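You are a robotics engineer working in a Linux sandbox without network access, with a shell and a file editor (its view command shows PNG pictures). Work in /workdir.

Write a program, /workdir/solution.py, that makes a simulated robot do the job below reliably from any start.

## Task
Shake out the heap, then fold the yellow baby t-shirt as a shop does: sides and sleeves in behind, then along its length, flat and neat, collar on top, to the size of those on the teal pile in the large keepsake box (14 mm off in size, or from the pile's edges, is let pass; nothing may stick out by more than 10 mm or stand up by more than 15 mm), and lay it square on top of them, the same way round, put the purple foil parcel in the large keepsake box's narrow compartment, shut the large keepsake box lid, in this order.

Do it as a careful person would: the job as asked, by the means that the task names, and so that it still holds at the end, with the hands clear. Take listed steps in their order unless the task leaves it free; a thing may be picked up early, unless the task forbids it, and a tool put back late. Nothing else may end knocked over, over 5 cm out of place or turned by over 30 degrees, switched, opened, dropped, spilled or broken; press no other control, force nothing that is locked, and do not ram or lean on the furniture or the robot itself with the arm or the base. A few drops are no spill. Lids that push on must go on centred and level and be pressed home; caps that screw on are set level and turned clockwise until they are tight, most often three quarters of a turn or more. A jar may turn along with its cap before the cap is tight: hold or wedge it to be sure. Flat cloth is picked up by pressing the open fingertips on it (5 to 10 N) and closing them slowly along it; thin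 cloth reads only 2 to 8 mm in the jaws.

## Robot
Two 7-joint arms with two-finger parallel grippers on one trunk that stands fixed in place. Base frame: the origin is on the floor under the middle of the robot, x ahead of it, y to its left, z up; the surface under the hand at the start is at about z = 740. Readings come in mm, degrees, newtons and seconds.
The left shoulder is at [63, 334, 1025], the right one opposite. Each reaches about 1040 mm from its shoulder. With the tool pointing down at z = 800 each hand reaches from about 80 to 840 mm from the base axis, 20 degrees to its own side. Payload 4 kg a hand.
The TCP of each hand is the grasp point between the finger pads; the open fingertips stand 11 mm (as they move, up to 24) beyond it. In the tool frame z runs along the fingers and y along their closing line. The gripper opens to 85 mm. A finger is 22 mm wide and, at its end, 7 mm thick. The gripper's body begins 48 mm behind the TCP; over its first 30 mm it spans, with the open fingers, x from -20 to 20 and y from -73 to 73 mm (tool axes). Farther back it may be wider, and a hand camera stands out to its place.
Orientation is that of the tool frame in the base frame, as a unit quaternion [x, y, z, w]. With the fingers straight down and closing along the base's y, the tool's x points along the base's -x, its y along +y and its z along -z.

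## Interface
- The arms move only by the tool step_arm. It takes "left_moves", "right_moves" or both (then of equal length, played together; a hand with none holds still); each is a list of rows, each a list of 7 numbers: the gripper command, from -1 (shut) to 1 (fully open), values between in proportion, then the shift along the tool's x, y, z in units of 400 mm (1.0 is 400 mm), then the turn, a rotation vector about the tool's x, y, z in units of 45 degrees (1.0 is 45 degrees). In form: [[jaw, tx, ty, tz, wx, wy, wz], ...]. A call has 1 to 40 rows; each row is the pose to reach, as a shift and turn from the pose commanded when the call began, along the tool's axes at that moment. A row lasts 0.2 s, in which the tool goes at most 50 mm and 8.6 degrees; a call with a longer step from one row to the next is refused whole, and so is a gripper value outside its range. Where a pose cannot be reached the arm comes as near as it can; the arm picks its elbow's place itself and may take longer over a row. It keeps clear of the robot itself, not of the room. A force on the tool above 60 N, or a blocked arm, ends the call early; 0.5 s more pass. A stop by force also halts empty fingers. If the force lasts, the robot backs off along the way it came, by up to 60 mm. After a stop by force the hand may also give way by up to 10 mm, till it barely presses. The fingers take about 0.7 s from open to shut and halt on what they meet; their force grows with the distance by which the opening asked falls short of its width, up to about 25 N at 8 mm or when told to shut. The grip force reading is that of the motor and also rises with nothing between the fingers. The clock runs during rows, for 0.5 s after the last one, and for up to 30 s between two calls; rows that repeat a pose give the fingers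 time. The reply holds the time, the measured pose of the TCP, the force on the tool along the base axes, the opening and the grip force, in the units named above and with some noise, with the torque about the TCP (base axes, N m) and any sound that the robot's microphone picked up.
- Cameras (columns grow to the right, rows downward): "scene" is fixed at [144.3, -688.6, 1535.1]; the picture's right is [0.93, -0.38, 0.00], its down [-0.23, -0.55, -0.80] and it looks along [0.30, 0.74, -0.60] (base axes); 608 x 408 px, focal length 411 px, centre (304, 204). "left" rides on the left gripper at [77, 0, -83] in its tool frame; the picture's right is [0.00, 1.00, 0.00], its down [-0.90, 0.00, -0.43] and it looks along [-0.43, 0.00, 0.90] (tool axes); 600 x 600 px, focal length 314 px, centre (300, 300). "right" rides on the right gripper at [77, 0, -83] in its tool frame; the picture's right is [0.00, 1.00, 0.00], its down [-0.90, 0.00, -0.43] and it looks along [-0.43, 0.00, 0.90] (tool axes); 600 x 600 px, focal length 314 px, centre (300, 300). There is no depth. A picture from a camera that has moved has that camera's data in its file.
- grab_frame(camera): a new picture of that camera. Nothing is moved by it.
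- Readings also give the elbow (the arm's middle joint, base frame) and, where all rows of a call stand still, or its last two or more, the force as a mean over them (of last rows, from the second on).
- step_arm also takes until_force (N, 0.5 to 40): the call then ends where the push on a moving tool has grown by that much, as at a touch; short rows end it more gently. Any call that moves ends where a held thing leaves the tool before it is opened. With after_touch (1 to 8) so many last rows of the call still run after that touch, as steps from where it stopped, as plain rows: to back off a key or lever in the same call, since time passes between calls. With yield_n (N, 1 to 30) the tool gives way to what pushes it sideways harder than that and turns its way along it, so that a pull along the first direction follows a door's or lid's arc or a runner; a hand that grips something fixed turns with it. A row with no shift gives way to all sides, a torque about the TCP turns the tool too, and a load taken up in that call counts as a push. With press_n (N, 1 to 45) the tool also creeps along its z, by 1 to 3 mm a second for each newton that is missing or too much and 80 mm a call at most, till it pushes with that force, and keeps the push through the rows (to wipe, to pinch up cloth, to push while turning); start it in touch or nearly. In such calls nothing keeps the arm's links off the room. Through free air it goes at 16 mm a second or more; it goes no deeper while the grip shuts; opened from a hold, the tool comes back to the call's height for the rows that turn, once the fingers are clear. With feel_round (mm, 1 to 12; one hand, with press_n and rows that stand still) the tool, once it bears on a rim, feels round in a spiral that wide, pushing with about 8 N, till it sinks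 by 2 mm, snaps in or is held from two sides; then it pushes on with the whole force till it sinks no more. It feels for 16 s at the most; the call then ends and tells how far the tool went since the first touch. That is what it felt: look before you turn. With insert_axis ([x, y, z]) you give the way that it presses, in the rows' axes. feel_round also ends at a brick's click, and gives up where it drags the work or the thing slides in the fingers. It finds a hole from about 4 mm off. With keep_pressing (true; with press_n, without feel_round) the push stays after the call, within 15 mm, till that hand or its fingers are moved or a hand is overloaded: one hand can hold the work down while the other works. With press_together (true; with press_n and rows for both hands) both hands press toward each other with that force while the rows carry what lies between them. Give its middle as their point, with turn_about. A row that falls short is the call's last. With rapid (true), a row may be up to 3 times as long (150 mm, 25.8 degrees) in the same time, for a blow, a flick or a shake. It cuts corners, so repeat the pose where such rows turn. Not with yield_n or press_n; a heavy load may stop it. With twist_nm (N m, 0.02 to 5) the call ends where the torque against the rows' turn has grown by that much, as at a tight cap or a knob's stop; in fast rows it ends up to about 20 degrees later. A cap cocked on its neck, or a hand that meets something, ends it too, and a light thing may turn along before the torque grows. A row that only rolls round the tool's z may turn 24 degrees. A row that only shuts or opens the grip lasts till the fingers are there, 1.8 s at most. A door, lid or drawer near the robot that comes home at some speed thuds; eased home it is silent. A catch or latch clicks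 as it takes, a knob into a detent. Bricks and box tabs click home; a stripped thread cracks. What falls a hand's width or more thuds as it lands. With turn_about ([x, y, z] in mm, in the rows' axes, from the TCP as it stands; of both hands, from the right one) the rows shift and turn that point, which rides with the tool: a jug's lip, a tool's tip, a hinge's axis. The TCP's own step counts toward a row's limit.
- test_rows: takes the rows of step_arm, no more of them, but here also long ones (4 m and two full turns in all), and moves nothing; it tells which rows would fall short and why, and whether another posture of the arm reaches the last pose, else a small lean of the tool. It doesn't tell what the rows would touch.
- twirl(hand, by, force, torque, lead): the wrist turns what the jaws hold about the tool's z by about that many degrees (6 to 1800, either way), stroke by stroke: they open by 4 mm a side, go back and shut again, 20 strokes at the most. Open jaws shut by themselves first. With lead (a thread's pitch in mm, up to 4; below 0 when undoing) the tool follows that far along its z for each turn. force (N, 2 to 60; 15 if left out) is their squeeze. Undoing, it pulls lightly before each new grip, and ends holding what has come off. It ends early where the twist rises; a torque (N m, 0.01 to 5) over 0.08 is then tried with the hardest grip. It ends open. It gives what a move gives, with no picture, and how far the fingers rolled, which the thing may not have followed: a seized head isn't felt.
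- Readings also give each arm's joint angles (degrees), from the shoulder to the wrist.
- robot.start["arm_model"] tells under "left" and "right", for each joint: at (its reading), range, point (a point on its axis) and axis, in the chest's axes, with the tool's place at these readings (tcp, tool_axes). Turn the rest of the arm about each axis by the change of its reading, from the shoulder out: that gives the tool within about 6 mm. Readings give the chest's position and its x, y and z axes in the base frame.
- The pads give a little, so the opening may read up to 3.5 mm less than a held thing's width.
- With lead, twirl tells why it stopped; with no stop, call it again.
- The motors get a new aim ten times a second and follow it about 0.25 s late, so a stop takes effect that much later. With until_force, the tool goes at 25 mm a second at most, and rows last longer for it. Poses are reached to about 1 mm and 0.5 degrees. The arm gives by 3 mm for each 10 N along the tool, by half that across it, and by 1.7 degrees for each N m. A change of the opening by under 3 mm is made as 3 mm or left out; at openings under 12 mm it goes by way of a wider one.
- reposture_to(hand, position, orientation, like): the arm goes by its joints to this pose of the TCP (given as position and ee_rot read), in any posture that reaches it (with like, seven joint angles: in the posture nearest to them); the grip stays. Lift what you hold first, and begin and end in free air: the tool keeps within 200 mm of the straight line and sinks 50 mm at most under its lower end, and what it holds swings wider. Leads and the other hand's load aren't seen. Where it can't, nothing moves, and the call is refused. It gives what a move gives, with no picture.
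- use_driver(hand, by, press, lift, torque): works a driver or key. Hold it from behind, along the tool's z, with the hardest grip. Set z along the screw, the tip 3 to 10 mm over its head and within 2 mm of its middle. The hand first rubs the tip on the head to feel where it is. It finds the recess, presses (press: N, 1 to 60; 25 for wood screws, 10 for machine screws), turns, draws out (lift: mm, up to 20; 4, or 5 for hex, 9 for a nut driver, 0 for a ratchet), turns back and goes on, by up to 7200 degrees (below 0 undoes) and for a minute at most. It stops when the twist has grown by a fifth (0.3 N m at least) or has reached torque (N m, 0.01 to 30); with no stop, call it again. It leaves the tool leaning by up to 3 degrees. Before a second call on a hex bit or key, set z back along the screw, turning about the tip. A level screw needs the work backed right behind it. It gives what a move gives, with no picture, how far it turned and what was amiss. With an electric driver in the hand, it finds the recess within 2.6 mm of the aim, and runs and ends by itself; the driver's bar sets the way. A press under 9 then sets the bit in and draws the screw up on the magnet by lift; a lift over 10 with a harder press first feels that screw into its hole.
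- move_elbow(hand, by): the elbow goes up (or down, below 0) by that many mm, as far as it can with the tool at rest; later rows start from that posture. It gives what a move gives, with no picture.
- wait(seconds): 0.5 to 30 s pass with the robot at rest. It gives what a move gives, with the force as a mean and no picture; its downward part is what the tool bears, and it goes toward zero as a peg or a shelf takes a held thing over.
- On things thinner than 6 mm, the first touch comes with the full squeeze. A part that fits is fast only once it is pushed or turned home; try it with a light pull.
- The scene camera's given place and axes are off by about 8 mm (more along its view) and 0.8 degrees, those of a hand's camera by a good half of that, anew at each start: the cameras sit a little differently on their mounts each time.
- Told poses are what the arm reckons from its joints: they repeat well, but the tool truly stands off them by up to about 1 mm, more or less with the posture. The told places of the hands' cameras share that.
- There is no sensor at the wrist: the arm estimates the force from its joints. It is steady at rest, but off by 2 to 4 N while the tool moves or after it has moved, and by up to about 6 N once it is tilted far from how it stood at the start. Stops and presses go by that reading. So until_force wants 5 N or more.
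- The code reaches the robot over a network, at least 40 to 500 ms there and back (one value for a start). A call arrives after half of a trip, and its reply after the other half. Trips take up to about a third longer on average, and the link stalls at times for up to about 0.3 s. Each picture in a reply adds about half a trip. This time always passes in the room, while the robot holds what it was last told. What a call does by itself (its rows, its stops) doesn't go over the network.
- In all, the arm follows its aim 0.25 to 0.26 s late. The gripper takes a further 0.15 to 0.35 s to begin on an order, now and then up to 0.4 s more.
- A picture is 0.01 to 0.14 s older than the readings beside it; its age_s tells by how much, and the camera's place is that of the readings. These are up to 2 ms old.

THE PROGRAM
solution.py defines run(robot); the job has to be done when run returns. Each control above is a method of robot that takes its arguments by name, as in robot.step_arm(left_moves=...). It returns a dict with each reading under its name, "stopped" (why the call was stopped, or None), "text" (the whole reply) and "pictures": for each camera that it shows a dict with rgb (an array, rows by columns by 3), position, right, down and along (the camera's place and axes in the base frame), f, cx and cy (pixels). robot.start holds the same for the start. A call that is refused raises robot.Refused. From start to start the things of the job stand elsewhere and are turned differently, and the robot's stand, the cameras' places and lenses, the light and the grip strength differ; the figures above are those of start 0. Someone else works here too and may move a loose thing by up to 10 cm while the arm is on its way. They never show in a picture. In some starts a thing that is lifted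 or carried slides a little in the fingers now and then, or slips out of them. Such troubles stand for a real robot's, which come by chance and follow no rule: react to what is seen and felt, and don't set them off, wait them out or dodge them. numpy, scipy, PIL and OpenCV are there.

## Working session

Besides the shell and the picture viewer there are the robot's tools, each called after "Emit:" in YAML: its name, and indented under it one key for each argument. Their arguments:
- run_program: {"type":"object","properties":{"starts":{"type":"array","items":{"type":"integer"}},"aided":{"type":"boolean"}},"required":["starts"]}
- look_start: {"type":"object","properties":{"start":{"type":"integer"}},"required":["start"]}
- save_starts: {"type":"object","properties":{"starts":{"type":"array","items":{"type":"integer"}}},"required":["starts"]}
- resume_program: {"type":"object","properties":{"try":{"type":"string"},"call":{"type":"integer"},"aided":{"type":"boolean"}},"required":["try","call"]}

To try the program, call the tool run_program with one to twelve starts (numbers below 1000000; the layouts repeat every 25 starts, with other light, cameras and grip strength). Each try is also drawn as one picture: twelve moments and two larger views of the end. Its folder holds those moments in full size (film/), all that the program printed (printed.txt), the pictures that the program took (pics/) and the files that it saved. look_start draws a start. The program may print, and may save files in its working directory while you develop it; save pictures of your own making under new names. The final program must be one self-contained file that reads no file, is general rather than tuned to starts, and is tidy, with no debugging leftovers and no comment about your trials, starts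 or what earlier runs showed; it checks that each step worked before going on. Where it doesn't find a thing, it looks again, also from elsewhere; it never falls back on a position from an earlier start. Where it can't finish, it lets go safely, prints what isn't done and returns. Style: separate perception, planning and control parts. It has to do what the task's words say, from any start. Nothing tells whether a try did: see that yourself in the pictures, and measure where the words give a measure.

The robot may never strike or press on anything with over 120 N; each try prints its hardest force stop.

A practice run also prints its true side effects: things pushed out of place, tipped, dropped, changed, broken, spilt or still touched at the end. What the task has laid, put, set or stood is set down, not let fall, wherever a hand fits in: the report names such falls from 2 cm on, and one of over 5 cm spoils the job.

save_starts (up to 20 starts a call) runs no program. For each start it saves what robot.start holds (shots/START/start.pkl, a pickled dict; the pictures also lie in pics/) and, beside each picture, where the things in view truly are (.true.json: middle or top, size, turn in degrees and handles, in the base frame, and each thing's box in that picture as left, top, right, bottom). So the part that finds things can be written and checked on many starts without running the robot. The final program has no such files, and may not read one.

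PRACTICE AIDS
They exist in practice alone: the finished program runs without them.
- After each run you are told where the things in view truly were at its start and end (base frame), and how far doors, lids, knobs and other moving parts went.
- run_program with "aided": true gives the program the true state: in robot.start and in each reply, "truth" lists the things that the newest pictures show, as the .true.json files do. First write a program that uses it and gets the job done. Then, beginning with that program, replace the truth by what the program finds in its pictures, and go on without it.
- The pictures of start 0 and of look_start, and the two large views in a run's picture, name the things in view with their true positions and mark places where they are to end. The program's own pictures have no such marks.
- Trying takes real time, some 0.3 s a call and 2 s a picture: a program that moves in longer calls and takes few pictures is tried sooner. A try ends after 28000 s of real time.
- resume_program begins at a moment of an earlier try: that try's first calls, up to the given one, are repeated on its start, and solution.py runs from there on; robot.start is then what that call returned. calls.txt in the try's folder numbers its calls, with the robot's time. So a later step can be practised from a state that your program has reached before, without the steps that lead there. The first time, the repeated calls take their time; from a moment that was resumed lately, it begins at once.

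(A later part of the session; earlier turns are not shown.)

```bash
cd /workdir; sed -n 252,306p src/p1_see.py; cat src/p2_plan.py
```

```text
def find_parcel(picture, floor, allowed):
    """The parcel's foot (u along its length), by fitting its silhouette; `allowed` tests places."""
    count, labels, stats, middles = cv2.connectedComponentsWithStats(
        morph(picture.colour('purple'), cv2.MORPH_CLOSE, 2).astype(np.uint8))
    corners = np.array(list(product((-.5, .5), (-.5, .5), (0., 1.)))) * PARCEL_SIZE
    directions = heading(np.arange(0., 360., 10.))[:, :2].T
    fits = []
    for i in range(1, count):
        middle = picture.on_plane(middles[i], floor + PARCEL_SIZE[2] / 2)
        scale = ((middle - picture.place) @ picture.axes[:, 2]) / picture.focal
        if scale < 0 or not allowed(middle) or not 1500 < stats[i, cv2.CC_STAT_AREA] * scale ** 2 < 9000:
            continue
        seen = (outline(labels == i) @ directions).max(0)

        def gap(p):
            model = picture.project(Frame(np.r_[p[:2], floor], p[2]).at(*corners.T))
            return ((model @ directions).max(0) - seen) * scale + p[3]

        fit = min((least_squares(gap, [*middle[:2], yaw, 0.], loss='soft_l1') for yaw in (0., 60., 120.)),
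                  key=lambda f: f.cost)
        fits.append((np.sqrt(np.mean(fit.fun ** 2)) + abs(fit.x[3]) / 3., Frame(np.r_[fit.x[:2], floor], fit.x[2])))
    error, parcel = min(fits, key=lambda f: f[0], default=(np.inf, None))
    return parcel if error < 5. else None


def parcel_in_slot(picture, slot):
    """Whether the parcel lies flat within the narrow compartment."""
    chart = Chart(Frame(slot.at(0., 0., PARCEL_SIZE[2] - 4.), slot.yaw), 160, 80, 1.)
    patch = largest_patch(morph(chart.mask(picture, picture.colour('purple')), cv2.MORPH_CLOSE, 3))
    return (patch.sum() > .7 * PARCEL_SIZE[:2].prod()
            and np.all(abs(extent(slot.local(chart.points[patch]))) < (BOX_HALF[0] - BOX_WALL, SLOT_WIDTH / 2 + 4.)))


def lid_is_shut(picture, box):
    chart = Chart(Frame(box.at(0., 0., BOX_HEIGHT + LID_THICKNESS), box.yaw), *(BOX_HALF - 12.), 3.)
    return chart.mask(picture, pile_mask(picture, True) | picture.colour('purple')).mean() < .02


def shirt_mask(picture):
    """The yellow shirt, with the print and the washed-out patches that adjoin it."""
    yellow = morph(picture.colour('yellow'), cv2.MORPH_OPEN, 1)
    either = yellow | picture.colour('print') | picture.colour('glare')
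    either |= picture.colour('wood') & morph(picture.colour('print'), cv2.MORPH_DILATE, 4)
    _, labels = cv2.connectedComponents(either.astype(np.uint8))
    return np.isin(labels, np.unique(labels[yellow])) & either


def shirt_against_wood(picture):
    """The shirt in or on the box, whose wood is of a weaker or darker yellow."""
    r, g, b = picture.log_channels()
    strength = 2 * g - r - b
    core = largest_patch(morph(picture.colour('yellow') & (strength > .38) & picture.unobstructed(), cv2.MORPH_OPEN, 5))
    if not core.any():
        return core


# ======================================================================================
# Planning
#
# A hand's pose is [x, y, z, roll, lean_x, lean_y]: the tip of the shut fingers, the compass
# angle of the camera's side (the jaws close across it), and the lean of the fingers from
# straight down, as a level vector in degrees.
# ======================================================================================

TIP = 24.                                   # from the TCP to the tip of the shut fingers
CAMERA = np.array([77., 0., -83. - TIP])    # from that tip, in the tool's axes
WIDE_OPEN = 85.
HOVER = 60.                                 # height from which a hand comes straight down
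PARCEL_BITE = 18.
LID_JAWS = 44.
SHOULDER_BITE = 56.                         # how far short of the collar's end the hem is laid
ONTO_PILE = ((-150., 225., 5.), (-133., 176., 5.), (-56., 131., 12.), (3., 75., 20.), (32., 34., 25.), (40., 17., 25.))


def pose(point, roll, lean=0., toward=None):
    return np.r_[point, roll, lean * heading(roll if toward is None else toward)[:2]]


def shifted(hand_pose, by):
    return hand_pose + np.r_[by, 0., 0., 0.]


def withdrawn(hand_pose, distance):
    return shifted(hand_pose, -distance * tool_axes(hand_pose)[:, 2])


def turned(poses, point, by, forward=np.zeros(3)):
    """Poses taken to another point, turned about the vertical and leant on by a level vector."""
    lean = length(poses[..., 4:])[..., None] * heading(bearing(poses[..., 4:]) + by) + forward
    return np.concatenate([point + 0. * lean, poses[..., 3:4] + by, lean[..., :2]], -1)


def pose_of(tip, axes, roll_near=0.):
    """The poses of a tool with these axes, their roll counted from near a given one."""
    camera, fingers = axes[..., 0], axes[..., 2]
    lean = np.degrees(np.arccos(np.clip(-fingers[..., 2:], -1., 1.))) * heading(bearing(fingers))[..., :2]
    unrolled = tool_axes(np.concatenate([tip, 0. * lean[..., :1], lean], -1))
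    roll = np.degrees(np.arctan2(-np.sum(camera * unrolled[..., 1], -1), np.sum(camera * unrolled[..., 0], -1)))
    return np.concatenate([tip, roll_near + wrap(roll[..., None] - roll_near), lean], -1)


def tool_axes(poses):
    """The tool's x, y and z as the columns of a matrix, for each pose."""
    flat = np.reshape(poses, (-1, 6))
    tilt = Rotation.from_rotvec(np.c_[flat[:, 5], -flat[:, 4], np.zeros(len(flat))], degrees=True)
    x = heading(flat[:, 3])
    upright = np.stack([x, np.cross(x, UP), np.broadcast_to(-UP, x.shape)], -1)
    return (tilt.as_matrix() @ upright).reshape(np.shape(poses)[:-1] + (3, 3))


def finger_reach(opening):
    """How far the fingertips stand beyond the TCP."""
    return TIP - 13. * (opening / WIDE_OPEN) ** 2.6


def pressing(goal, opening, depth):
    """The pose at which the lowest corner of the fingertips is that far below the goal's tip."""
    corner = 11. * np.sin(np.radians(length(goal[4:])))
    return shifted(goal, tool_axes(goal)[:, 2] * (TIP - finger_reach(opening)) + (corner - depth) * UP)


def row_count(a, b, pace=45., turn=8.4):
    """How many rows it takes from one pose to another."""
    lean = length(b[4:] - a[4:])
    return int(np.ceil(max(1., (length(b[:3] - a[:3]) + .42 * lean) / pace, (abs(b[3] - a[3]) + lean) / turn)))


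def fit_batched(residuals, count, step, bound, rounds=30, tolerance=.004):
    """Least squares from zero, for residuals that take many trial vectors at once."""
    def slopes(x):
        values = residuals(x + np.vstack([np.zeros(count), step * np.eye(count)]))
        return (values[1:] - values[0]).T / step

    return least_squares(lambda x: residuals(x[None])[0], np.zeros(count), slopes, bounds=(-bound, bound),
                         x_scale=bound / 2.5, max_nfev=rounds, ftol=tolerance)


class Arm:
    """One arm with its elbow up: where its links lie and how near its limits are."""

    def __init__(self, start, hand):
        model = start['arm_model'][hand]
        joints = np.array(model['point'], float)
        self.hand = hand
        self.shoulder = np.array(start['chest position']) + joints[1] @ np.array(start['chest axes'])
        self.upper, self.fore = length(joints[3] - joints[1]), length(joints[5] - joints[3])
        self.hand_length = length(np.array(model['tcp']) - joints[5]) + TIP

    def links(self, poses, axes):
        wrist = poses[..., :3] - self.hand_length * axes[..., 2]
        span = length(wrist - self.shoulder)[..., None]
        along = (wrist - self.shoulder) / span
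        out = np.minimum((self.upper ** 2 - self.fore ** 2 + span ** 2) / (2 * span), self.upper)
        rise = np.sqrt(np.maximum(self.upper ** 2 - out ** 2, 0.))
        return self.shoulder + out * along + rise * unit(UP - along * along[..., 2:]), wrist

    @staticmethod
    def wrist_angles(forearm, axes):
        """How far the wrist is bent, and the tool rolled."""
        hinge = np.cross(forearm, axes[..., 2])
        return np.degrees([np.arccos(np.clip(np.sum(forearm * axes[..., 2], -1), -1., 1.)),
                           np.arctan2(np.sum(hinge * axes[..., 0], -1), -np.sum(hinge * axes[..., 1], -1))])

    def margin(self, elbow, wrist, axes):
        """The distance from the nearest limit of reach or joint, in mm or their like."""
        span = length(wrist - self.shoulder)
        bend, twist = self.wrist_angles(unit(wrist - elbow), axes)
        return np.min([self.upper + self.fore - 8. - span, span - 260., length(wrist[..., :2]) - 230., 3. * (117. - bend),
                       2. * (172. - abs(twist)) + 4. * np.maximum(25. - bend, 0.) ** 2], 0)

    def spheres(self, poses, axes, elbow, wrist, opening):
        """Centres and radii of spheres that hold fingers (the first four), hand and arm."""
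        w = opening / 2
        paired = [(0., w + 2., -13., 9.), (0., w + 6., -33., 11.), (0., w + 15., -56., 16.),
                  (0., .6 * w + 24., -88., 22.), (52., 24., -205., 24.)]
        hand = np.array([(x, s * y, z, r) for x, y, z, r in paired for s in (1, -1)] +
                        [(*CAMERA, 26.), (0., 0., -125., 42.)] + [(0., 0., z, 46.) for z in (-175., -228., -280.)])
        arm = [wrist + f * (elbow - wrist) for f in (0., .2, .4, .7, 1.)] + [(elbow + self.shoulder) / 2]
        centres = poses[..., None, :3] + hand[:, :3] @ np.swapaxes(axes, -1, -2)
        return np.concatenate([centres, np.stack(arm, -2)], -2), np.r_[hand[:, 3], np.full(len(arm), 47.)]

    def facing(self, hand_pose):
        """The compass angle from the shoulder to the wrist."""
        return bearing(self.links(hand_pose, tool_axes(hand_pose))[1] - self.shoulder)

    def unwound(self, hand_pose):
        """The same pose, with its roll counted from the middle of the last joint's range."""
        facing, unwound = self.facing(hand_pose), np.array(hand_pose)
        unwound[..., 3] = facing + wrap(unwound[..., 3] - facing)
        return unwound

    def elbow_up_joints(self, hand_pose):
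        axes, facing = tool_axes(hand_pose), self.facing(hand_pose)
        elbow, wrist = self.links(hand_pose, axes)
        upper, forearm, normal = unit(elbow - self.shoulder), unit(wrist - elbow), heading(facing + 90.)
        tilts = np.degrees(np.arctan2([upper @ heading(facing), forearm @ heading(facing)], [upper[2], forearm[2]]))
        swivel = np.degrees(np.arctan2(axes[:, 2] @ normal, axes[:, 2] @ np.cross(normal, forearm)))
        (bend, twist), side = self.wrist_angles(forearm, axes), SIDE[self.hand]
        return [-side * facing, tilts[0], 0., wrap(tilts[1] - tilts[0]), side * swivel, bend, -side * twist]


class Room:
    """What the arms must keep clear of: the table and some blocks."""

    def __init__(self, table, box=None, parcel=None, hollow=False, lid=True):
        self.table, self.blocks = table, []
        if box is not None and hollow:
            a, b, t = *BOX_HALF, BOX_WALL / 2
            for s in (1, -1):
                self.add(box, (s * (a - t), 0.), (t, b), BOX_HEIGHT)
                self.add(box, (0., s * (b - t)), (a, t), BOX_HEIGHT)
            self.add(box, (0., DIVIDER_OFFSET), (a, 2.), DIVIDER_HEIGHT)
        elif box is not None:
            self.add(box, (0., 0.), BOX_HALF, BOX_HEIGHT + (0. if lid else LID_THICKNESS))
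        if box is not None and lid:
            middle = lid_point(box, LID_LENGTH / 2 + 4., 0., above=30.)
            axes = unit(np.array([lid_point(box, 1., 0.), lid_point(box, 0., 1.), lid_point(box, 0., 0., above=1.)])
                        - lid_point(box, 0., 0.))
            self.blocks.append((middle, axes, np.array([LID_LENGTH / 2 + 6., BOX_HALF[1], 30.])))
        if parcel is not None:
            self.add(parcel, (0., 0.), PARCEL_SIZE[:2] / 2, PARCEL_SIZE[2])

    def add(self, frame, middle, half, height):
        self.blocks.append((frame.at(*middle, height / 2), frame.axes, np.r_[half, height / 2]))

    def distance(self, points):
        nearest = np.full(points.shape[:-1], 500.)
        for middle, axes, half in self.blocks:
            out = abs((points - middle) @ axes.T) - half
            nearest = np.minimum(nearest, length(np.maximum(out, 0.)) + np.minimum(out.max(-1), 0.))
        return nearest

    def clearance(self, centres, radii):
        over_table = (centres[..., 4:, 2] - radii[4:]).min(-1) - self.table + 10.
        return np.minimum((self.distance(centres) - radii).min(-1), over_table)


class Planner:
    """Chooses hand poses and paths that are within reach and clear of the room and each other."""
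    WANTED = 22.
    HOPELESS = 75.

    def __init__(self, start, room):
        self.arms = {hand: Arm(start, hand) for hand in HANDS}
        self.room = room

    def body(self, hand, poses, opening):
        """An arm's leeway from its limits and from the room, and its spheres."""
        arm, axes = self.arms[hand], tool_axes(poses)
        elbow, wrist = arm.links(poses, axes)
        centres, radii = arm.spheres(poses, axes, elbow, wrist, opening)
        return arm.margin(elbow, wrist, axes), self.room.clearance(centres, radii), (centres, radii)

    @staticmethod
    def gap(one, other):
        (a, ra), (b, rb) = one, other
        squares = (a * a).sum(-1)[..., :, None] + (b * b).sum(-1)[..., None, :] - 2 * a @ np.swapaxes(b, -1, -2)
        return (np.sqrt(np.maximum(squares, 0.)) - ra[:, None] - rb).min((-1, -2))

    def trouble(self, leeway):
        return (np.maximum(self.WANTED - leeway, 0.) / 7.) ** 2 + (np.maximum(6. - leeway, 0.) / 1.5) ** 2

    def choose(self, options, opening):
        """The cheapest option for each hand.

        options: hand -> (poses, costs), where each option is a run of poses that must all be
        feasible.  Returns hand -> run, and the cost.
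        """
        best = {}
        for hand, (runs, costs) in options.items():
            reach, clear, (centres, radii) = self.body(hand, runs, opening)
            costs = costs + (self.trouble(reach) + self.trouble(clear)).max(1)
            keep = np.argsort(costs)[:60]
            best[hand] = runs[keep], costs[keep], centres[keep], radii
        if len(best) == 1:
            (hand, (runs, costs, _, _)), = best.items()
            return {hand: runs[0]}, costs[0]
        (left, left_costs, a, ra), (right, right_costs, b, rb) = best['left'], best['right']
        total = left_costs[:, None] + right_costs + self.trouble(self.gap((a[:, None], ra), (b[None], rb))).max(-1)
        i, j = np.unravel_index(total.argmin(), total.shape)
        return {'left': left[i], 'right': right[j]}, total[i, j]

    def decide(self, alternatives, opening):
        """The runs of the cheapest of several sets of options, if they can be reached at all."""
        runs, cost = min((self.choose(options, opening) for options in alternatives), key=lambda choice: choice[1])
        if cost > self.HOPELESS:
            raise Setback('the cloth lies out of reach')
        return runs

    def either_hand(self, points, rolls, opening, favourite='left', **freedom):
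        """The hand that is better placed for a run of points, and its poses there."""
        options = {hand: self.grip_options(hand, points, rolls, **freedom) for hand in HANDS}
        (hand, run), = self.decide([{hand: (runs, costs + (hand != favourite))}
                                    for hand, (runs, costs) in options.items()], opening).items()
        return hand, run

    def grip_options(self, hand, points, rolls, play=90., lean_most=50., stiffness=24.):
        """Poses over the points, near one of the rolls, leaning only about the jaws' closing line."""
        offs = [s * off for off in (10., 20., 30., 45., 60., 75., 90.) if off <= play for s in (1, -1)]
        rank, off, lean = np.array(list(product(range(len(rolls)), [0.] + offs, np.arange(-lean_most, lean_most + 1., 5.)))).T
        roll = np.array(rolls)[rank.astype(int)] + off
        runs = np.zeros((len(roll), len(points), 6))
        runs[..., :3], runs[..., 4:] = points, (lean[:, None] * heading(roll))[:, None, :2]
        runs[..., 3] = roll[:, None]
        runs[..., 3] = self.arms[hand].unwound(runs[:, 0])[:, 3:4]
        return runs, .3 * rank + (off / stiffness) ** 2 + (lean / 22.) ** 2

    def pair_options(self, frame, places):
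        """Grips for both hands side by side, at (u, half their distance), closing along u."""
        return {hand: self.grip_options(hand, [frame.at(u, SIDE[hand] * v) for u, v in places],
                                        [frame.yaw - SIDE[hand] * 90., frame.yaw + SIDE[hand] * 90.])
                for hand in HANDS}

    def parking(self, hand, beside, busy):
        """Where an idle hand is out of the view of a point and clear of the other hand's poses."""
        ys = np.arange(np.clip(SIDE[hand] * beside[1] + 360., 230., 650.), 760., 50.)
        poses = np.array([pose((340., SIDE[hand] * y, self.room.table + 430.), SIDE[hand] * 20.) for y in ys])
        gaps = self.gap(self.body(hand, poses[:, None], WIDE_OPEN)[2], self.body(OTHER[hand], np.array(busy), WIDE_OPEN)[2])
        return self.arms[hand].unwound(poses[np.minimum(gaps.min(1), 90.).argmax()])

    def viewpoint(self, hand, target, distance, sight=-UP, roll=None):
        """A pose whose camera sees the target from that far off, as nearly along `sight` as may be."""
        grid = np.array(list(product(np.arange(-90., 91., 15.), *[np.arange(-40., 41., 8.)] * 2)))
        poses = np.c_[np.zeros((len(grid), 3)), grid]
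        poses[:, 3] += bearing(target - self.arms[hand].shoulder) if roll is None else roll
        axes = tool_axes(poses)
        rays = axes @ np.array([-np.sin(np.radians(8.)), 0., np.cos(np.radians(8.))])
        poses[:, :3] = target - distance * rays - axes @ CAMERA
        off = np.degrees(np.arccos(np.clip(rays @ unit(sight), -1., 1.)))
        costs = (off / 8.) ** 2 + (grid[:, 0] / (70. if roll is None else 20.)) ** 2
        return self.arms[hand].unwound(self.choose({hand: (poses[:, None], costs)}, WIDE_OPEN)[0][hand][0])

    def ease(self, ways, slack, openings, lowest=-np.inf):
        """Bend both hands' ways, each entry by about its slack at the most, till they run free.

        ways, slack: arrays (hand, waypoint, 6).  Returns the new ways and by how much they still
        fall short of being free.
        """
        steps = [max(row_count(way[k], way[k + 1], 40., 10.) for way in ways) for k in range(ways.shape[1] - 1)]
        marks = np.concatenate([k + np.arange(n) / n for k, n in enumerate(steps)] + [[len(steps)]])
        blend = np.maximum(1. - abs(marks[:, None] - np.arange(ways.shape[1])), 0.)
        free = slack > 0

        def bent(x):
            trial = np.repeat(ways[None], len(x), 0)
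            trial[:, free] += x * slack[free]
            return trial

        def leeways(x):
            poses = blend @ bent(x)
            bodies = [self.body(hand, poses[:, i], openings[hand]) for i, hand in enumerate(HANDS)]
            return np.stack([*bodies[0][:2], *bodies[1][:2], self.gap(bodies[0][2], bodies[1][2]),
                             poses[..., 2].min(1) - lowest + self.WANTED], -1)

        def residuals(x):
            short = np.maximum(self.WANTED - leeways(x), 0.).reshape(len(x), -1)
            return np.c_[x, short / 6.]

        x = np.zeros(free.sum())
        leeway = leeways(x[None])[0]
        ends = leeway[0] if free[:, -1].any() else np.minimum(leeway[0], np.maximum(leeway[-1], 0.))
        if len(x) and np.any(leeway < self.WANTED - 5.):
            x = fit_batched(residuals, len(x), .02, 2.5, 14, .02).x
            leeway = leeways(x[None])[0]
        return bent(x[None])[0], (np.minimum(ends - 1., 10.) - leeway).max()

    def route(self, now, goals, openings):
        """Free ways for empty hands from where they are to their goals."""
        a = np.array([now[hand] for hand in HANDS])
        b = np.array([goals.get(hand, now[hand]) for hand in HANDS])
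        moves = np.array([[hand in goals] for hand in HANDS])
        lowest = min(self.room.table + 50., a[:, 2].min(), b[:, 2].min())
        best = self.ease(np.stack([a, b], 1), np.zeros((2, 2, 6)), openings, lowest)
        for lift, back in ((50., 0.), (170., 60.), (330., 0.), (200., 200.), (330., 200.)):
            if best[1] <= 0.:
                break
            vias = np.stack([a + f * (b - a) for f in (.1, .5, .9)], 1)
            vias[..., 2] = np.maximum(vias[..., 2], self.room.table + 60. + lift)
            vias[..., 0] = np.minimum(vias[..., 0], np.maximum(vias[..., 0] - back, 300.))
            vias = np.where(moves[..., None], vias, a[:, None])
            slack = np.zeros((2, 5, 6))
            slack[:, 1:4] = moves[..., None] * np.array([70., 70., 70., 25., 18., 18.])
            trial = self.ease(np.concatenate([a[:, None], vias, b[:, None]], 1), slack, openings, lowest)
            best = min(best, trial, key=lambda t: t[1])
        return best


def plan_lane(table, near, box, parcel, start):
    """The place to fold at: a frame on the table's near edge, between box and parcel."""
    planner = Planner(start, Room(table, box, parcel))
    u = np.arange(50., 411., 20.)[:, None]
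    v = np.interp(u, (50., 130., 300., 330., 410.), (110., 205., 195., 140., 135.)) * np.linspace(-1., 1., 11)

    def room_cost(lane):
        spare = planner.room.distance(lane.at(u, v, 20.)).min()
        return (max(60. - spare, 0.) / 12.) ** 2 + (lane.yaw / 8.) ** 2

    def reach_cost(lane):
        return sum(weight * planner.choose(planner.pair_options(lane, [place]), 40.)[1]
                   for place, weight in (((392., 62.), .5), ((395., 112.), .3), ((295., 185.), .2)))

    lanes = [Frame(np.array([near, box.at(0., BOX_HALF[1])[1] + y, table]), yaw)
             for y, yaw in product(np.arange(170., 351., 20.), (-8., 0., 8., 16.))]
    return min(sorted(lanes, key=room_cost)[:12], key=lambda lane: room_cost(lane) + reach_cost(lane))


def plan_side_views(planner, grip):
    """Three level poses of the left hand, side by side, that face the low end of a hanging shirt."""
    rows = [np.array([pose(Frame(grip, yaw).at(-235., v, -335.), yaw, 90.) for v in (105., 5., -95.)])
            for yaw in (-90., -100., -80., -110.)]
    return max(rows, key=lambda row: min(np.min(planner.body('left', row, WIDE_OPEN)[:2]), 12.))


def flip_arc(start, end, drop, lean):
    """The way of a pinched edge that is turned over from one pose to another, ending leant onward."""
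    span, back = length((end - start)[:2]), unit((start - end)[:2])
    end = end + np.r_[0., 0., drop, 0., (lean - end[4:] @ back) * back]
    return [shifted(start + f * (end - start), rise * span * UP)
            for f, rise in ((.08, .2), (.3, .38), (.55, .41), (.85, .22), (1., 0.))]


def plan_last_fold(planner, strip, pile, hem_u, half):
    """Each hand's poses from the hem, over the shoulder (at 2) and aloft, down onto the pile, and their cost.

    Best are upright jaws that close along the shirt.  At the hem, at the shoulder, before the box
    and on the pile they are turned and leant sideways as far as reach and room require.
    """
    u, height, forward = np.array(ONTO_PILE).T
    stage = np.r_[0., .4, 1., 1., 1., 1.33, 1.67, np.linspace(2., 3., len(u))]
    blend = np.maximum(1. - abs(stage[:, None] - np.arange(4)), 0.)
    yaws = strip.yaw + wrap(pile.yaw - strip.yaw) * blend[:, 2:].sum(1)
    forward = np.r_[0., 3., np.full(5, 7.), forward]
    points = {}
    for hand, side in SIDE.items():
        folding = strip.at([hem_u[hand], .7 * hem_u[hand], SHOULDER_BITE, SHOULDER_BITE + 110., SHOULDER_BITE + 110.],
                           side * half, [0., 110., 0., 160., 280.])
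        laying = pile.at(u, side * half, height)
        points[hand] = np.vstack([folding, np.linspace(folding[-1], laying[0], 4)[1:-1], laying])

    def poses(x, hand, quarter):
        skew, sideways, onward = (x[:, part] @ blend[:, stages].T for part, stages in (
            (np.s_[:4], np.s_[:]), (np.s_[4:8], np.s_[:]), (np.s_[8:], np.s_[2:])))
        roll = yaws + skew + quarter
        lean = sideways[..., None] * heading(roll) + (forward + onward)[..., None] * heading(yaws + skew)
        return np.concatenate([points[hand] + 0. * lean, roll[..., None], lean[..., :2]], -1)

    def residuals(x, quarters):
        parts, spheres = [], []
        for hand, quarter, own in zip(HANDS, quarters, (x[:, :10], x[:, 10:])):
            reach, clear, body = planner.body(hand, poses(own, hand, quarter), 34.)
            spheres.append(body)
            parts += [own / [22., 10., 25., 12., 26., 24., 40., 28., 14., 12.], np.diff(own[:, :4]) / [20., 18., 18.],
                      np.diff(own[:, 4:8]) / [22., 16., 16.], np.sqrt(planner.trouble(np.c_[reach, clear]) / 2.)]
        return np.hstack([*parts, np.sqrt(planner.trouble(planner.gap(*spheres)) / 4.)])

    fits = [(fit_batched(lambda x: residuals(x, quarters), 20, .3, 60.), quarters) for quarters in product((-90., 90.), repeat=2)]
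    fit, quarters = min(fits, key=lambda f: f[0].cost)
    runs = {hand: poses(own[None], hand, quarter)[0] for hand, quarter, own in zip(HANDS, quarters, fit.x.reshape(2, 10))}
    return {hand: run + (planner.arms[hand].unwound(run[0]) - run[0]) for hand, run in runs.items()}, 2 * fit.cost


def plan_transfer(planner, hand, source, target):
    """Poses of a hand that grips the parcel across its width at two places, and their cost."""
    runs, costs = [], []
    for first, second, lean in product((0., 180.), (0., 180.), np.arange(-40., 41., 5.)):
        tip = PARCEL_SIZE[2] - PARCEL_BITE + 7. * abs(np.sin(np.radians(lean)))
        runs.append([planner.arms[hand].unwound(pose(frame.at(0., 0., tip + above), frame.yaw + flip, lean))
                     for frame, flip, above in ((source, first, HOVER), (target, second, HOVER))])
        costs.append((lean / 18.) ** 2 + abs(runs[-1][1][3] - runs[-1][0][3]) / 180.)
    chosen, cost = planner.choose({hand: (np.array(runs), np.array(costs))}, 50.)
    return shifted(chosen[hand], -HOVER * UP), cost


def plan_lid(planner, box):
    """A hand and its way round the lid's arc, with its jaws loosely round a free corner."""
    angles, progress = np.linspace(LID_OPEN, 5.6, 12), np.linspace(0., 1., 12)[:, None]
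    hinge = lid_point(box, 0., 0.)
    out, above = lid_point(box, 1., 0., angles) - hinge, lid_point(box, 0., 0., angles, 1.) - hinge
    runs, costs = [], []
    for side, camera, first, last, skew in product((1, -1), (1, -1), (10., 35., 60., 85.), (5., 25., 45., 65.), (0., 15., 30.)):
        slant, tilt = np.radians(first + progress * (last - first)), np.radians(skew) * (1. - progress)
        inward = -np.cos(slant) * side * box.axes[1] - np.sin(slant) * out
        fingers = np.cos(tilt) * inward + np.sin(tilt) * above
        closing = camera * (np.cos(tilt) * above - np.sin(tilt) * inward)
        tips = lid_point(box, LID_LENGTH - 18., side * (BOX_HALF[1] - 18.), angles, LID_THICKNESS / 2 + 9. * np.tan(tilt[:, 0]))
        run = pose_of(tips, np.stack([np.cross(closing, fingers), closing, fingers], -1))
        run[:, 3] = np.unwrap(run[:, 3], period=360.)
        runs.append([withdrawn(run[0], 75.), *run, withdrawn(run[-1], 55.)])
        costs.append(abs(last - first) / 60. + (skew / 20.) ** 2)
    plans = [planner.choose({hand: (np.array(runs), np.array(costs))}, LID_JAWS) for hand in HANDS]
    (hand, run), = min(plans, key=lambda plan: plan[1])[0].items()
    return hand, run + (planner.arms[hand].unwound(run[0]) - run[0])
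```

```bash
cd /workdir; cat src/p3_move.py; sed -n 1,260p src/p4_job.py
```

```text
# ======================================================================================
# Control
# ======================================================================================

class Hands:
    """Drives the arms along poses and keeps track of what they were last told."""

    def __init__(self, robot, planner):
        self.robot, self.planner, self.reading = robot, planner, robot.start
        self.pose = {hand: self.measured(hand) for hand in HANDS}
        self.opening = {hand: min(self.width(hand), WIDE_OPEN) for hand in HANDS}
        self.mount = {hand: np.zeros(6) for hand in HANDS}

    def width(self, hand):
        return self.reading[hand + '_gripper_width']

    def holds_cloth(self, hand):
        return self.width(hand) > .9

    def holds_parcel(self, hand):
        return self.width(hand) > self.opening[hand] + 1.2

    def measured(self, hand):
        axes = Rotation.from_quat(self.reading[hand + '_ee_rot']).as_matrix()
        tip = np.array(self.reading[hand + '_position']) + TIP * axes[:, 2]
        facing = self.planner.arms[hand].facing(pose_of(tip, axes))
        return pose_of(tip, axes, facing - SIDE[hand] * self.reading[hand + '_joint angles'][6])

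    def look(self, hand):
        return Picture(self.robot.grab_frame(camera=hand)['pictures'][hand], self.mount[hand])

    def play(self, tracks, **options):
        """Run rows of (pose, opening); returns whether a wanted touch ended them."""
        count = max(map(len, tracks.values()))
        tracks = {hand: rows + rows[-1:] * (count - len(rows)) for hand, rows in tracks.items()}
        for first in range(0, count, 40):
            batch = {hand: rows[first:first + 40] for hand, rows in tracks.items()}
            moves = {hand + '_moves': [self.row(hand, *row) for row in rows] for hand, rows in batch.items()}
            try:
                self.reading = self.robot.step_arm(**moves, **options)
            except self.robot.Refused as refusal:
                raise Setback(f'a move was refused: {refusal}') from refusal
            for hand, rows in batch.items():
                self.pose[hand], self.opening[hand] = rows[-1]
            astray = max(length(self.measured(hand)[:3] - self.pose[hand][:3]) for hand in batch) > 15.
            if self.reading['stopped'] or astray:
                self.pose.update({hand: self.measured(hand) for hand in batch})
                if 'until_force' in options and self.reading['stopped']:
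                    return True
                raise Setback(f"a move ended early: {self.reading['stopped'] or 'out of reach'}")
        return False

    def row(self, hand, goal, opening):
        here, there = tool_axes(self.pose[hand]), tool_axes(goal)
        shift = (goal[:3] - TIP * there[:, 2] - self.pose[hand][:3] + TIP * here[:, 2]) @ here
        turn = Rotation.from_matrix(here.T @ there).as_rotvec(degrees=True)
        return np.r_[np.clip(2 * opening / WIDE_OPEN - 1., -1., 1.), shift / 400., turn / 45.].tolist()

    def tracks(self, ways, pace=45., opening=None):
        """Rows through the hands' waypoints, which they pass together."""
        ways = {hand: [self.pose[hand], *way] for hand, way in ways.items()}
        tracks = {hand: [] for hand in ways}
        for k in range(min(map(len, ways.values())) - 1):
            count = max(row_count(way[k], way[k + 1], pace) for way in ways.values())
            for hand, way in ways.items():
                width = self.opening[hand] if opening is None else opening
                tracks[hand] += [(way[k] + (way[k + 1] - way[k]) * (i + 1) / count, width) for i in range(count)]
        return tracks

    def follow(self, ways, pace=45., opening=None, **options):
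        return self.play(self.tracks(ways, pace, opening), **options)

    def eased(self, ways, slack):
        """Waypoints bent by their slack as far as reach and clearance need it, and what they still lack."""
        count = len(next(iter(ways.values())))
        given = np.array([[self.pose[hand], *ways.get(hand, [self.pose[hand]] * count)] for hand in HANDS])
        slacks = np.zeros_like(given)
        slacks[[hand in ways for hand in HANDS], 1:] = slack
        eased, short = self.planner.ease(given, slacks, self.opening)
        return {hand: eased[i, 1:] for i, hand in enumerate(HANDS) if hand in ways}, short

    def carry(self, ways, slack=(0., 0., 0., 0., 14., 14.), pace=40.):
        self.mend_postures()
        ways, short = self.eased(ways, slack)
        if short > 16.:
            raise Setback('there is no free way for the hands')
        self.follow(ways, pace)

    def travel(self, goals, opening=None):
        """Go to the goals by a free way."""
        goals = {hand: self.planner.arms[hand].unwound(goal) for hand, goal in goals.items()}
        widths = {hand: self.opening[hand] if opening is None or hand not in goals else opening for hand in HANDS}
        ways, short = self.planner.route(self.pose, goals, widths)
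        if short > 12.:
            raise Setback('there is no free way for the hands')
        self.mend_postures()
        tracks = self.tracks({hand: ways[i, 1:] for i, hand in enumerate(HANDS) if hand in goals}, 48., opening)
        for hand, rows in tracks.items():
            rows[:len(rows) // 3] = [(at, min(width, self.opening[hand])) for at, width in rows[:len(rows) // 3]]
        self.play(tracks)
        self.mend_postures()

    def mend_postures(self):
        """Bring an arm whose elbow or wrist has wandered back to the posture that is planned with."""
        for hand, here in list(self.pose.items()):
            arm = self.planner.arms[hand]
            off = arm.links(here, tool_axes(here))[0] - self.reading[hand + '_elbow']
            flipped = self.reading[hand + '_joint angles'][5] < -35.
            with suppress(self.robot.Refused, Setback):
                if flipped and self.opening[hand] > 0 and here[2] > self.planner.room.table + 360.:
                    self.reposture(hand, here)
                elif length(off) > 70. and length(here[4:]) < 70.:
                    self.reading = self.robot.move_elbow(hand=hand, by=float(off[2] + 6.))

    def reposture(self, hand, goal):
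        arm = self.planner.arms[hand]
        goal = arm.unwound(goal)
        axes = tool_axes(goal)
        try:
            self.reading = self.robot.reposture_to(
                hand=hand, position=(goal[:3] - TIP * axes[:, 2]).tolist(),
                orientation=Rotation.from_matrix(axes).as_quat().tolist(),
                like=[float(q) for q in arm.elbow_up_joints(goal)])
        except self.robot.Refused as refusal:
            raise Setback(f'a change of posture was refused: {refusal}') from refusal
        self.pose[hand] = self.measured(hand) if self.reading['stopped'] else goal

    def set_jaws(self, hands, opening):
        self.play({hand: [(self.pose[hand], opening)] for hand in hands})

    def wait(self, seconds):
        self.reading = self.robot.wait(seconds=seconds)

    def touch_down(self, hand, depth, force=6.):
        """Lower a hand till it touches something; returns its tip's height, or None."""
        touched = self.follow({hand: [shifted(self.pose[hand], -depth * UP)]}, 3., until_force=force)
        return self.measured(hand)[2] if touched else None

    def pinch(self, goals, opening=40., press=3.5):
        """From just above the goals, press the open fingertips on the cloth and shut them along it."""
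        tracks = self.tracks({hand: [pressing(goal, opening, press - 26.)] for hand, goal in goals.items()}, 40., opening)
        for hand, goal in goals.items():
            tracks[hand] += [(pressing(goal, opening, press - above), opening) for above in (14., 7., 3., 0., 0.)]
            tracks[hand] += [(pressing(goal, width, press), width) for width in (.68 * opening, 14., 0.)]
        self.play(tracks)
        return all(self.holds_cloth(hand) for hand in goals)

    def gather(self, goals, toward, opening, press):
        """Pin the held edge at the goals with one finger, while the other reaches out and draws in what lies below."""
        strokes = [(0., 9.), (0., 6.), *((width, 6.) for width in np.linspace(14., opening, 4)), (opening, 6.),
                   (opening, 3.), (opening, 0.), (opening, 0.), *((width, 0.) for width in np.arange(opening - 4., 11., -4.)), (0., 0.)]
        tracks = self.tracks({hand: [pressing(goal, 0., press - 16.)] for hand, goal in goals.items()}, 30.)
        for hand, goal in goals.items():
            closing = tool_axes(goal)[:, 1]
            closing *= np.sign(closing @ toward)
            tracks[hand] += [(pressing(shifted(goal, closing * width / 2), width, press - above), width) for width, above in strokes]
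            tracks[hand] += tracks[hand][-1:]
        self.play(tracks)
        return all(self.holds_cloth(hand) for hand in goals)

    def shake(self, hands, direction):
        """Flap what the hands hold."""
        swing = [-100., 0., -100., 0., -100., 0., -50., -50.]
        self.play({hand: [(shifted(self.pose[hand], d * direction), 0.) for d in swing] for hand in hands}, rapid=True)

    def release(self, hands, opening, onward=np.zeros(3), rise=60.):
        """Open the jaws and draw them along the cloth, which rolls its edge out, then lift them off."""
        way = [.35 * onward, .7 * onward, onward, 1.1 * onward + .15 * rise * UP, 1.1 * onward + rise * UP]
        self.opening.update(dict.fromkeys(hands, opening))
        ways, _ = self.eased({hand: [shifted(self.pose[hand], by) for by in way] for hand in hands}, (0., 0., 0., 0., 5., 5.))
        self.follow({hand: [self.pose[hand], *ways[hand]] for hand in hands})


# ======================================================================================
# The job
# ======================================================================================

STATIONS = ((400., 365., 490., 0.), (450., 365., 410., 80.), (450., 250., 410., -80.),
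            (430., 600., 450., 40.), (580., 400., 470., 0.), (400., 170., 500., -20.))
FOLDING_ROUNDS = 5
SPREADING_MOVES = 12
STRIP_HALF = 75.            # half the shirt's width once its sides are folded in
PARCEL_JAWS = (36., 32.3)   # a light squeeze of the parcel as it stands, or as it lies on its side


class Job:
    def __init__(self, robot):
        self.table = NOMINAL_TABLE
        self.planner = Planner(robot.start, Room(self.table))
        self.hands = Hands(robot, self.planner)
        self.bounds = self.box = self.pile = self.parcel = self.shirt = self.lane = None

    # ---- looking -----------------------------------------------------------------------

    def furnish(self, parcel=True, **box_state):
        self.planner.room = Room(self.table, self.box, self.parcel if parcel else None, **box_state)

    def send(self, hand, goal, opening=None, beside=None, later=()):
        """One hand goes to a pose, and the other out of its way, also for its later poses."""
        parking = self.planner.parking(OTHER[hand], goal if beside is None else beside, [goal, *later])
        self.hands.travel({hand: goal, OTHER[hand]: parking}, opening)

    def nearer_hand(self, point):
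        return 'left' if point[1] > 0 else 'right'

    def inspect(self, hand, target, distance, sight=-UP, roll=None):
        self.send(hand, self.planner.viewpoint(hand, target, distance, sight, roll), WIDE_OPEN, target)
        return self.hands.look(hand)

    def overviews(self):
        """Pictures of the whole table, more of them each time they are asked for."""
        views = {hand: [] for hand in HANDS}
        for count, (x, y, height, roll) in enumerate(STATIONS, 1):
            goals = {hand: pose((x, SIDE[hand] * y, self.table + height), SIDE[hand] * roll, 11., 0.) for hand in HANDS}
            self.hands.travel(goals, WIDE_OPEN)
            for hand in HANDS:
                views[hand].append(self.hands.look(hand))
            if count >= 3:
                yield views

    def search(self, find, name):
        """Look over the whole table till `find` makes something of the pictures."""
        for views in self.overviews():
            found = find(views['left'] + views['right'])
            if found is not None:
                return found
        raise Setback(f'the {name} was not found')

    def on_table(self, point):
        near, far, right, left = self.bounds
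        return near - 20. < point[0] < far and right < point[1] < left

    def parcel_in(self, pictures):
        """The parcel on the table or, where it has fallen there, on the pile."""
        places = [(self.table, lambda at: self.on_table(at) and not inside_box(self.box, at))]
        if self.pile:
            places.append((self.pile.origin[2] + SHIRT_THICKNESS, lambda at: length(self.pile.local(at)[:2]) < 95.))
        return next(filter(None, (find_parcel(p, *place) for p in pictures for place in places)), None)

    def shirt_in(self, pictures):
        return locate_shirt(pictures, self.table, self.bounds, self.box)

    def survey(self):
        """Find the table, box, shirt and parcel, and learn how the cameras sit."""
        x, y, height, roll = STATIONS[0]
        for hand in HANDS:
            self.hands.reposture(hand, pose((x, SIDE[hand] * y, self.table + height), roll, 11.))
        for views in self.overviews():
            pictures = views['left'] + views['right']
            self.bounds, self.box = find_table(pictures, self.table), locate_box(pictures, self.table)
            if self.bounds and self.box:
                self.parcel, self.shirt = self.parcel_in(pictures), self.shirt_in(pictures)
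                if self.parcel and self.shirt is not None:
                    break
        else:
            raise Setback('the box, the shirt and the parcel were not all found')
        self.choose_lane()
        for hand, target, roll in (('right', self.shirt, None), ('right', self.shirt, 60.),
                                   ('left', self.parcel.origin, None), ('left', self.lane.at(250., 0.), 0.)):
            views[hand].append(self.inspect(hand, target, 310., roll=roll))
        self.feel_table()
        for hand in HANDS:
            self.hands.mount[hand] = calibrate_mount([p.raw for p in views[hand]], self.table)
        self.parcel = self.parcel_in([Picture(p.raw, self.hands.mount['left']) for p in views['left'][::-1]]) or self.parcel
        self.measure_box()
        self.choose_lane()

    def choose_lane(self):
        self.furnish()
        self.lane = plan_lane(self.table, self.bounds[0], self.box, self.parcel, self.hands.robot.start)

    def feel_table(self):
        hand, spot = 'left', self.lane.at(200., 0., 25.)
        self.hands.travel({hand: pose(spot + 30. * UP, self.lane.yaw)}, 0.)
        above = self.hands.pose[hand]
        self.hands.follow({hand: [shifted(above, -35. * UP)]})
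        height = self.hands.touch_down(hand, 40.)
        self.hands.follow({hand: [above]})
        if height is None:
            raise Setback('the table was not felt')
        self.table = height

    def box_view(self, distance=400.):
        return self.inspect('right', self.box.at(-10., 0., BOX_HEIGHT), distance, roll=self.box.yaw)

    def measure_box(self, covered=False):
        """Place box and pile exactly, wherever they stand by now; a covered pile is taken to go with the box."""
        pile_place = covered and self.box.local(self.pile.origin)
        for distance in (400., 460., 360., 500.):
            picture = self.box_view(distance)
            rough = locate_box([picture], self.table, covered)
            box = rough and refine_box(picture, rough)
            self.box = box or rough or self.box
            pile = Frame(self.box.at(*pile_place), self.box.yaw) if covered else box and find_pile(picture, box)
            self.pile = pile or self.pile
            self.furnish()
            if box and pile and length((box.origin - picture.place)[:2]) < 160.:
                return
        raise Setback('the box and its pile could not be measured')

    def keep_track(self, pictures):
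        """Notice, in pictures taken for the shirt, that the parcel or the box has been moved."""
        parcel = self.parcel_in(pictures)
        parcel_moved = parcel and length(parcel.origin - self.parcel.origin) > 25.
        box_moved = any(pile_moved(p, self.pile) for p in pictures)
        if parcel_moved:
            self.parcel = parcel
        if box_moved:
            self.measure_box()
        if parcel_moved or box_moved:
            self.choose_lane()

    def shirt_outline(self):
        """The shirt's outline, wherever it lies on the table."""
        for _ in range(3):
            if length(self.shirt - self.lane.at(230., 0.)) < 170.:
                hand, target, distance, roll = 'left', self.lane.at(230., 0.), 500., self.lane.yaw
                sights = [tilt * heading(roll) - UP for tilt in (.24, -.1)]
            else:
                hand, target, distance, roll = self.nearer_hand(self.shirt - self.box.origin), self.shirt, 350., None
                sights = [-UP, .35 * heading(60.) - UP]
            pictures = [self.inspect(hand, target, distance, sight, roll) for sight in sights]
            self.keep_track(pictures)
            found = self.shirt_in(pictures)
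            if found is None:
                self.shirt = self.search(self.shirt_in, 'shirt')
                continue
            footprint = Footprint(pictures, found, self.bounds, self.box)
            if footprint.cut_off:
                pictures.append(self.inspect(hand, footprint.middle - 40. * heading(0.), 570.))
                footprint = Footprint(pictures, found, self.bounds, self.box)
            self.shirt = footprint.middle
            return footprint
        raise Setback('the shirt was not found')

    def measure_stack(self):
        diagonal = self.pile.axes[0] - self.pile.axes[1]
        return Stack([self.inspect('right', self.pile.at(0., 0., 20.), 310., tilt * diagonal - UP, self.pile.yaw)
                      for tilt in (.2, 0., -.2)], self.pile)

    # ---- shaking out -------------------------------------------------------------------

    def take_cloth(self, runs, opening, press=3.5):
        """Pinch the cloth at the first poses of the hands' runs."""
        grips = {hand: run[0] for hand, run in runs.items()}
        goals = {hand: shifted(grip, HOVER * UP) for hand, grip in grips.items()}
        for hand, run in runs.items():
            goals.setdefault(OTHER[hand], self.planner.parking(OTHER[hand], run[0], run))
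        self.hands.travel(goals, opening)
        for deeper in (0., 1.5):
            if self.hands.pinch(grips, opening, press + deeper):
                return
            self.hands.release(grips, opening, rise=40.)
        raise Setback('the cloth slipped from the pinch')

    def carry_cloth(self, ways, *args, **options):
        holding = [hand for hand in ways if self.hands.opening[hand] == 0]
        self.hands.carry(ways, *args, **options)
        if not all(self.hands.holds_cloth(hand) for hand in holding):
            raise Setback('the shirt slipped from a hand')

    def hang_by(self, cuff, inward):
        """Lift the shirt by a cuff with the right hand and hang it where the left can get at it."""
        options = self.planner.grip_options('right', [cuff + 10. * heading(inward)], [inward - 18., inward + 162.], 90., 40., 12.)
        runs = self.planner.decide([{'right': options}], 40.)
        self.take_cloth(runs, 40.)
        grip = runs['right'][0]
        hang = np.array([max(self.bounds[0] + 135., 420.), np.clip(self.lane.origin[1] - 50., -60., 150.), self.table + 510.])
        if hang[1] < self.box.at(0., BOX_HALF[1])[1] + 80.:
            hang[0] = min(hang[0], self.box.at(-30., BOX_HALF[1])[0])
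        way = [shifted(grip, (-20., 0., 160.))]
        for v, height, roll, lean, toward in ((-BOX_HALF[1] - 130., 470., grip[3], 30., 0.), (0., 540., 60., 55., 40.)):
            point = self.box.at(-40., v, height)
            if grip[1] - 60. < point[1] < hang[1] - 80.:
                way.append(pose(point, roll, lean, toward))
        way.append(pose(hang, 90., 55., 75.))
        self.carry_cloth({'right': way, 'left': [self.planner.parking('left', hang, way)] * len(way)},
                         (15., 15., 15., 15., 12., 12.), 45.)

    def catch_other_cuff(self, pick):
        """With the left hand, take a low end of the hanging shirt: the outer (max) or the inner one (min)."""
        grip = self.hands.pose['right'][:3]
        views = plan_side_views(self.planner, grip)
        for depth in (20., 40., 55.):
            pictures = []
            for view in views:
                self.hands.travel({'left': view}, WIDE_OPEN)
                pictures.append(self.hands.look('left'))
            tips = hanging_tips(pictures, grip)
            if not tips:
                continue
            goal = withdrawn(np.r_[pick(tips, key=lambda tip: tip[0] + tip[1]) + 26. * UP, view[3:]], -depth)
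            self.hands.opening['left'] = 60.
            self.hands.carry({'left': [withdrawn(goal, 100.), goal]}, (0., 0., 0., 4., 4., 4.), 30.)
            with suppress(Setback):
                self.hands.set_jaws(['left'], 0.)
            if self.hands.holds_cloth('left'):
                return
            self.hands.follow({'left': [withdrawn(self.hands.pose['left'], 120.)]}, 30., 60.)
        raise Setback('the hanging shirt was not caught')

    def shake_and_lay(self, held, lifts, lays, opening=24., wipe=40.):
        """Raise the shirt between both hands, shake it and draw it over the table's edge onto the lane."""
        half = length(self.hands.pose['left'][:3] - self.hands.pose['right'][:3]) / 2

        def ways(steps):
            return {hand: [np.r_[self.lane.at(u, SIDE[hand] * half, height), held[hand][3:]] for u, height in steps]
                    for hand in HANDS}

        self.carry_cloth(ways(lifts), (0., 0., 0., 12., 14., 14.))
        self.hands.shake(HANDS, heading(self.lane.yaw))
        self.carry_cloth(ways(lays), (0., 0., 0., 12., 14., 14.))
        self.shirt = self.lane.at(230., 0.)
        self.hands.release(HANDS, opening, wipe * heading(self.lane.yaw))

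    def lay_by_cuffs(self, footprint, cuff, pick):
        self.hang_by(cuff, bearing(footprint.middle - cuff))
        self.catch_other_cuff(pick)
        held = {hand: pose(UP, self.lane.yaw - SIDE[hand] * 90., 18.) for hand in HANDS}
        self.shake_and_lay(held, [(145., 410.)], [(-5., 340.), (5., 270.), (120., 190.), (260., 60.), (310., 25.), (322., 12.)], 38., 12.)

    def lay_by_edge(self, corners, lays):
        """Take two places of an edge, one in each hand, and lay the shirt anew with that edge farthest off."""
        corners = sorted(corners, key=lambda p: -self.lane.local(p)[1])
        across = bearing(corners[0] - corners[1])
        options = {hand: self.planner.grip_options(hand, [corner], [across + 180. * (hand == 'left'), across + 180. * (hand == 'right')])
                   for hand, corner in zip(HANDS, corners)}
        runs = self.planner.decide([options], 38.)
        self.take_cloth(runs, 38.)
        held = {hand: turned(run[0], UP, wrap(self.lane.yaw + 90. - across)) for hand, run in runs.items()}
        self.shake_and_lay(held, [(np.mean(self.lane.local(corners)[:, 0]) / 2 + 80., 160.), (145., 390.)], lays)
```

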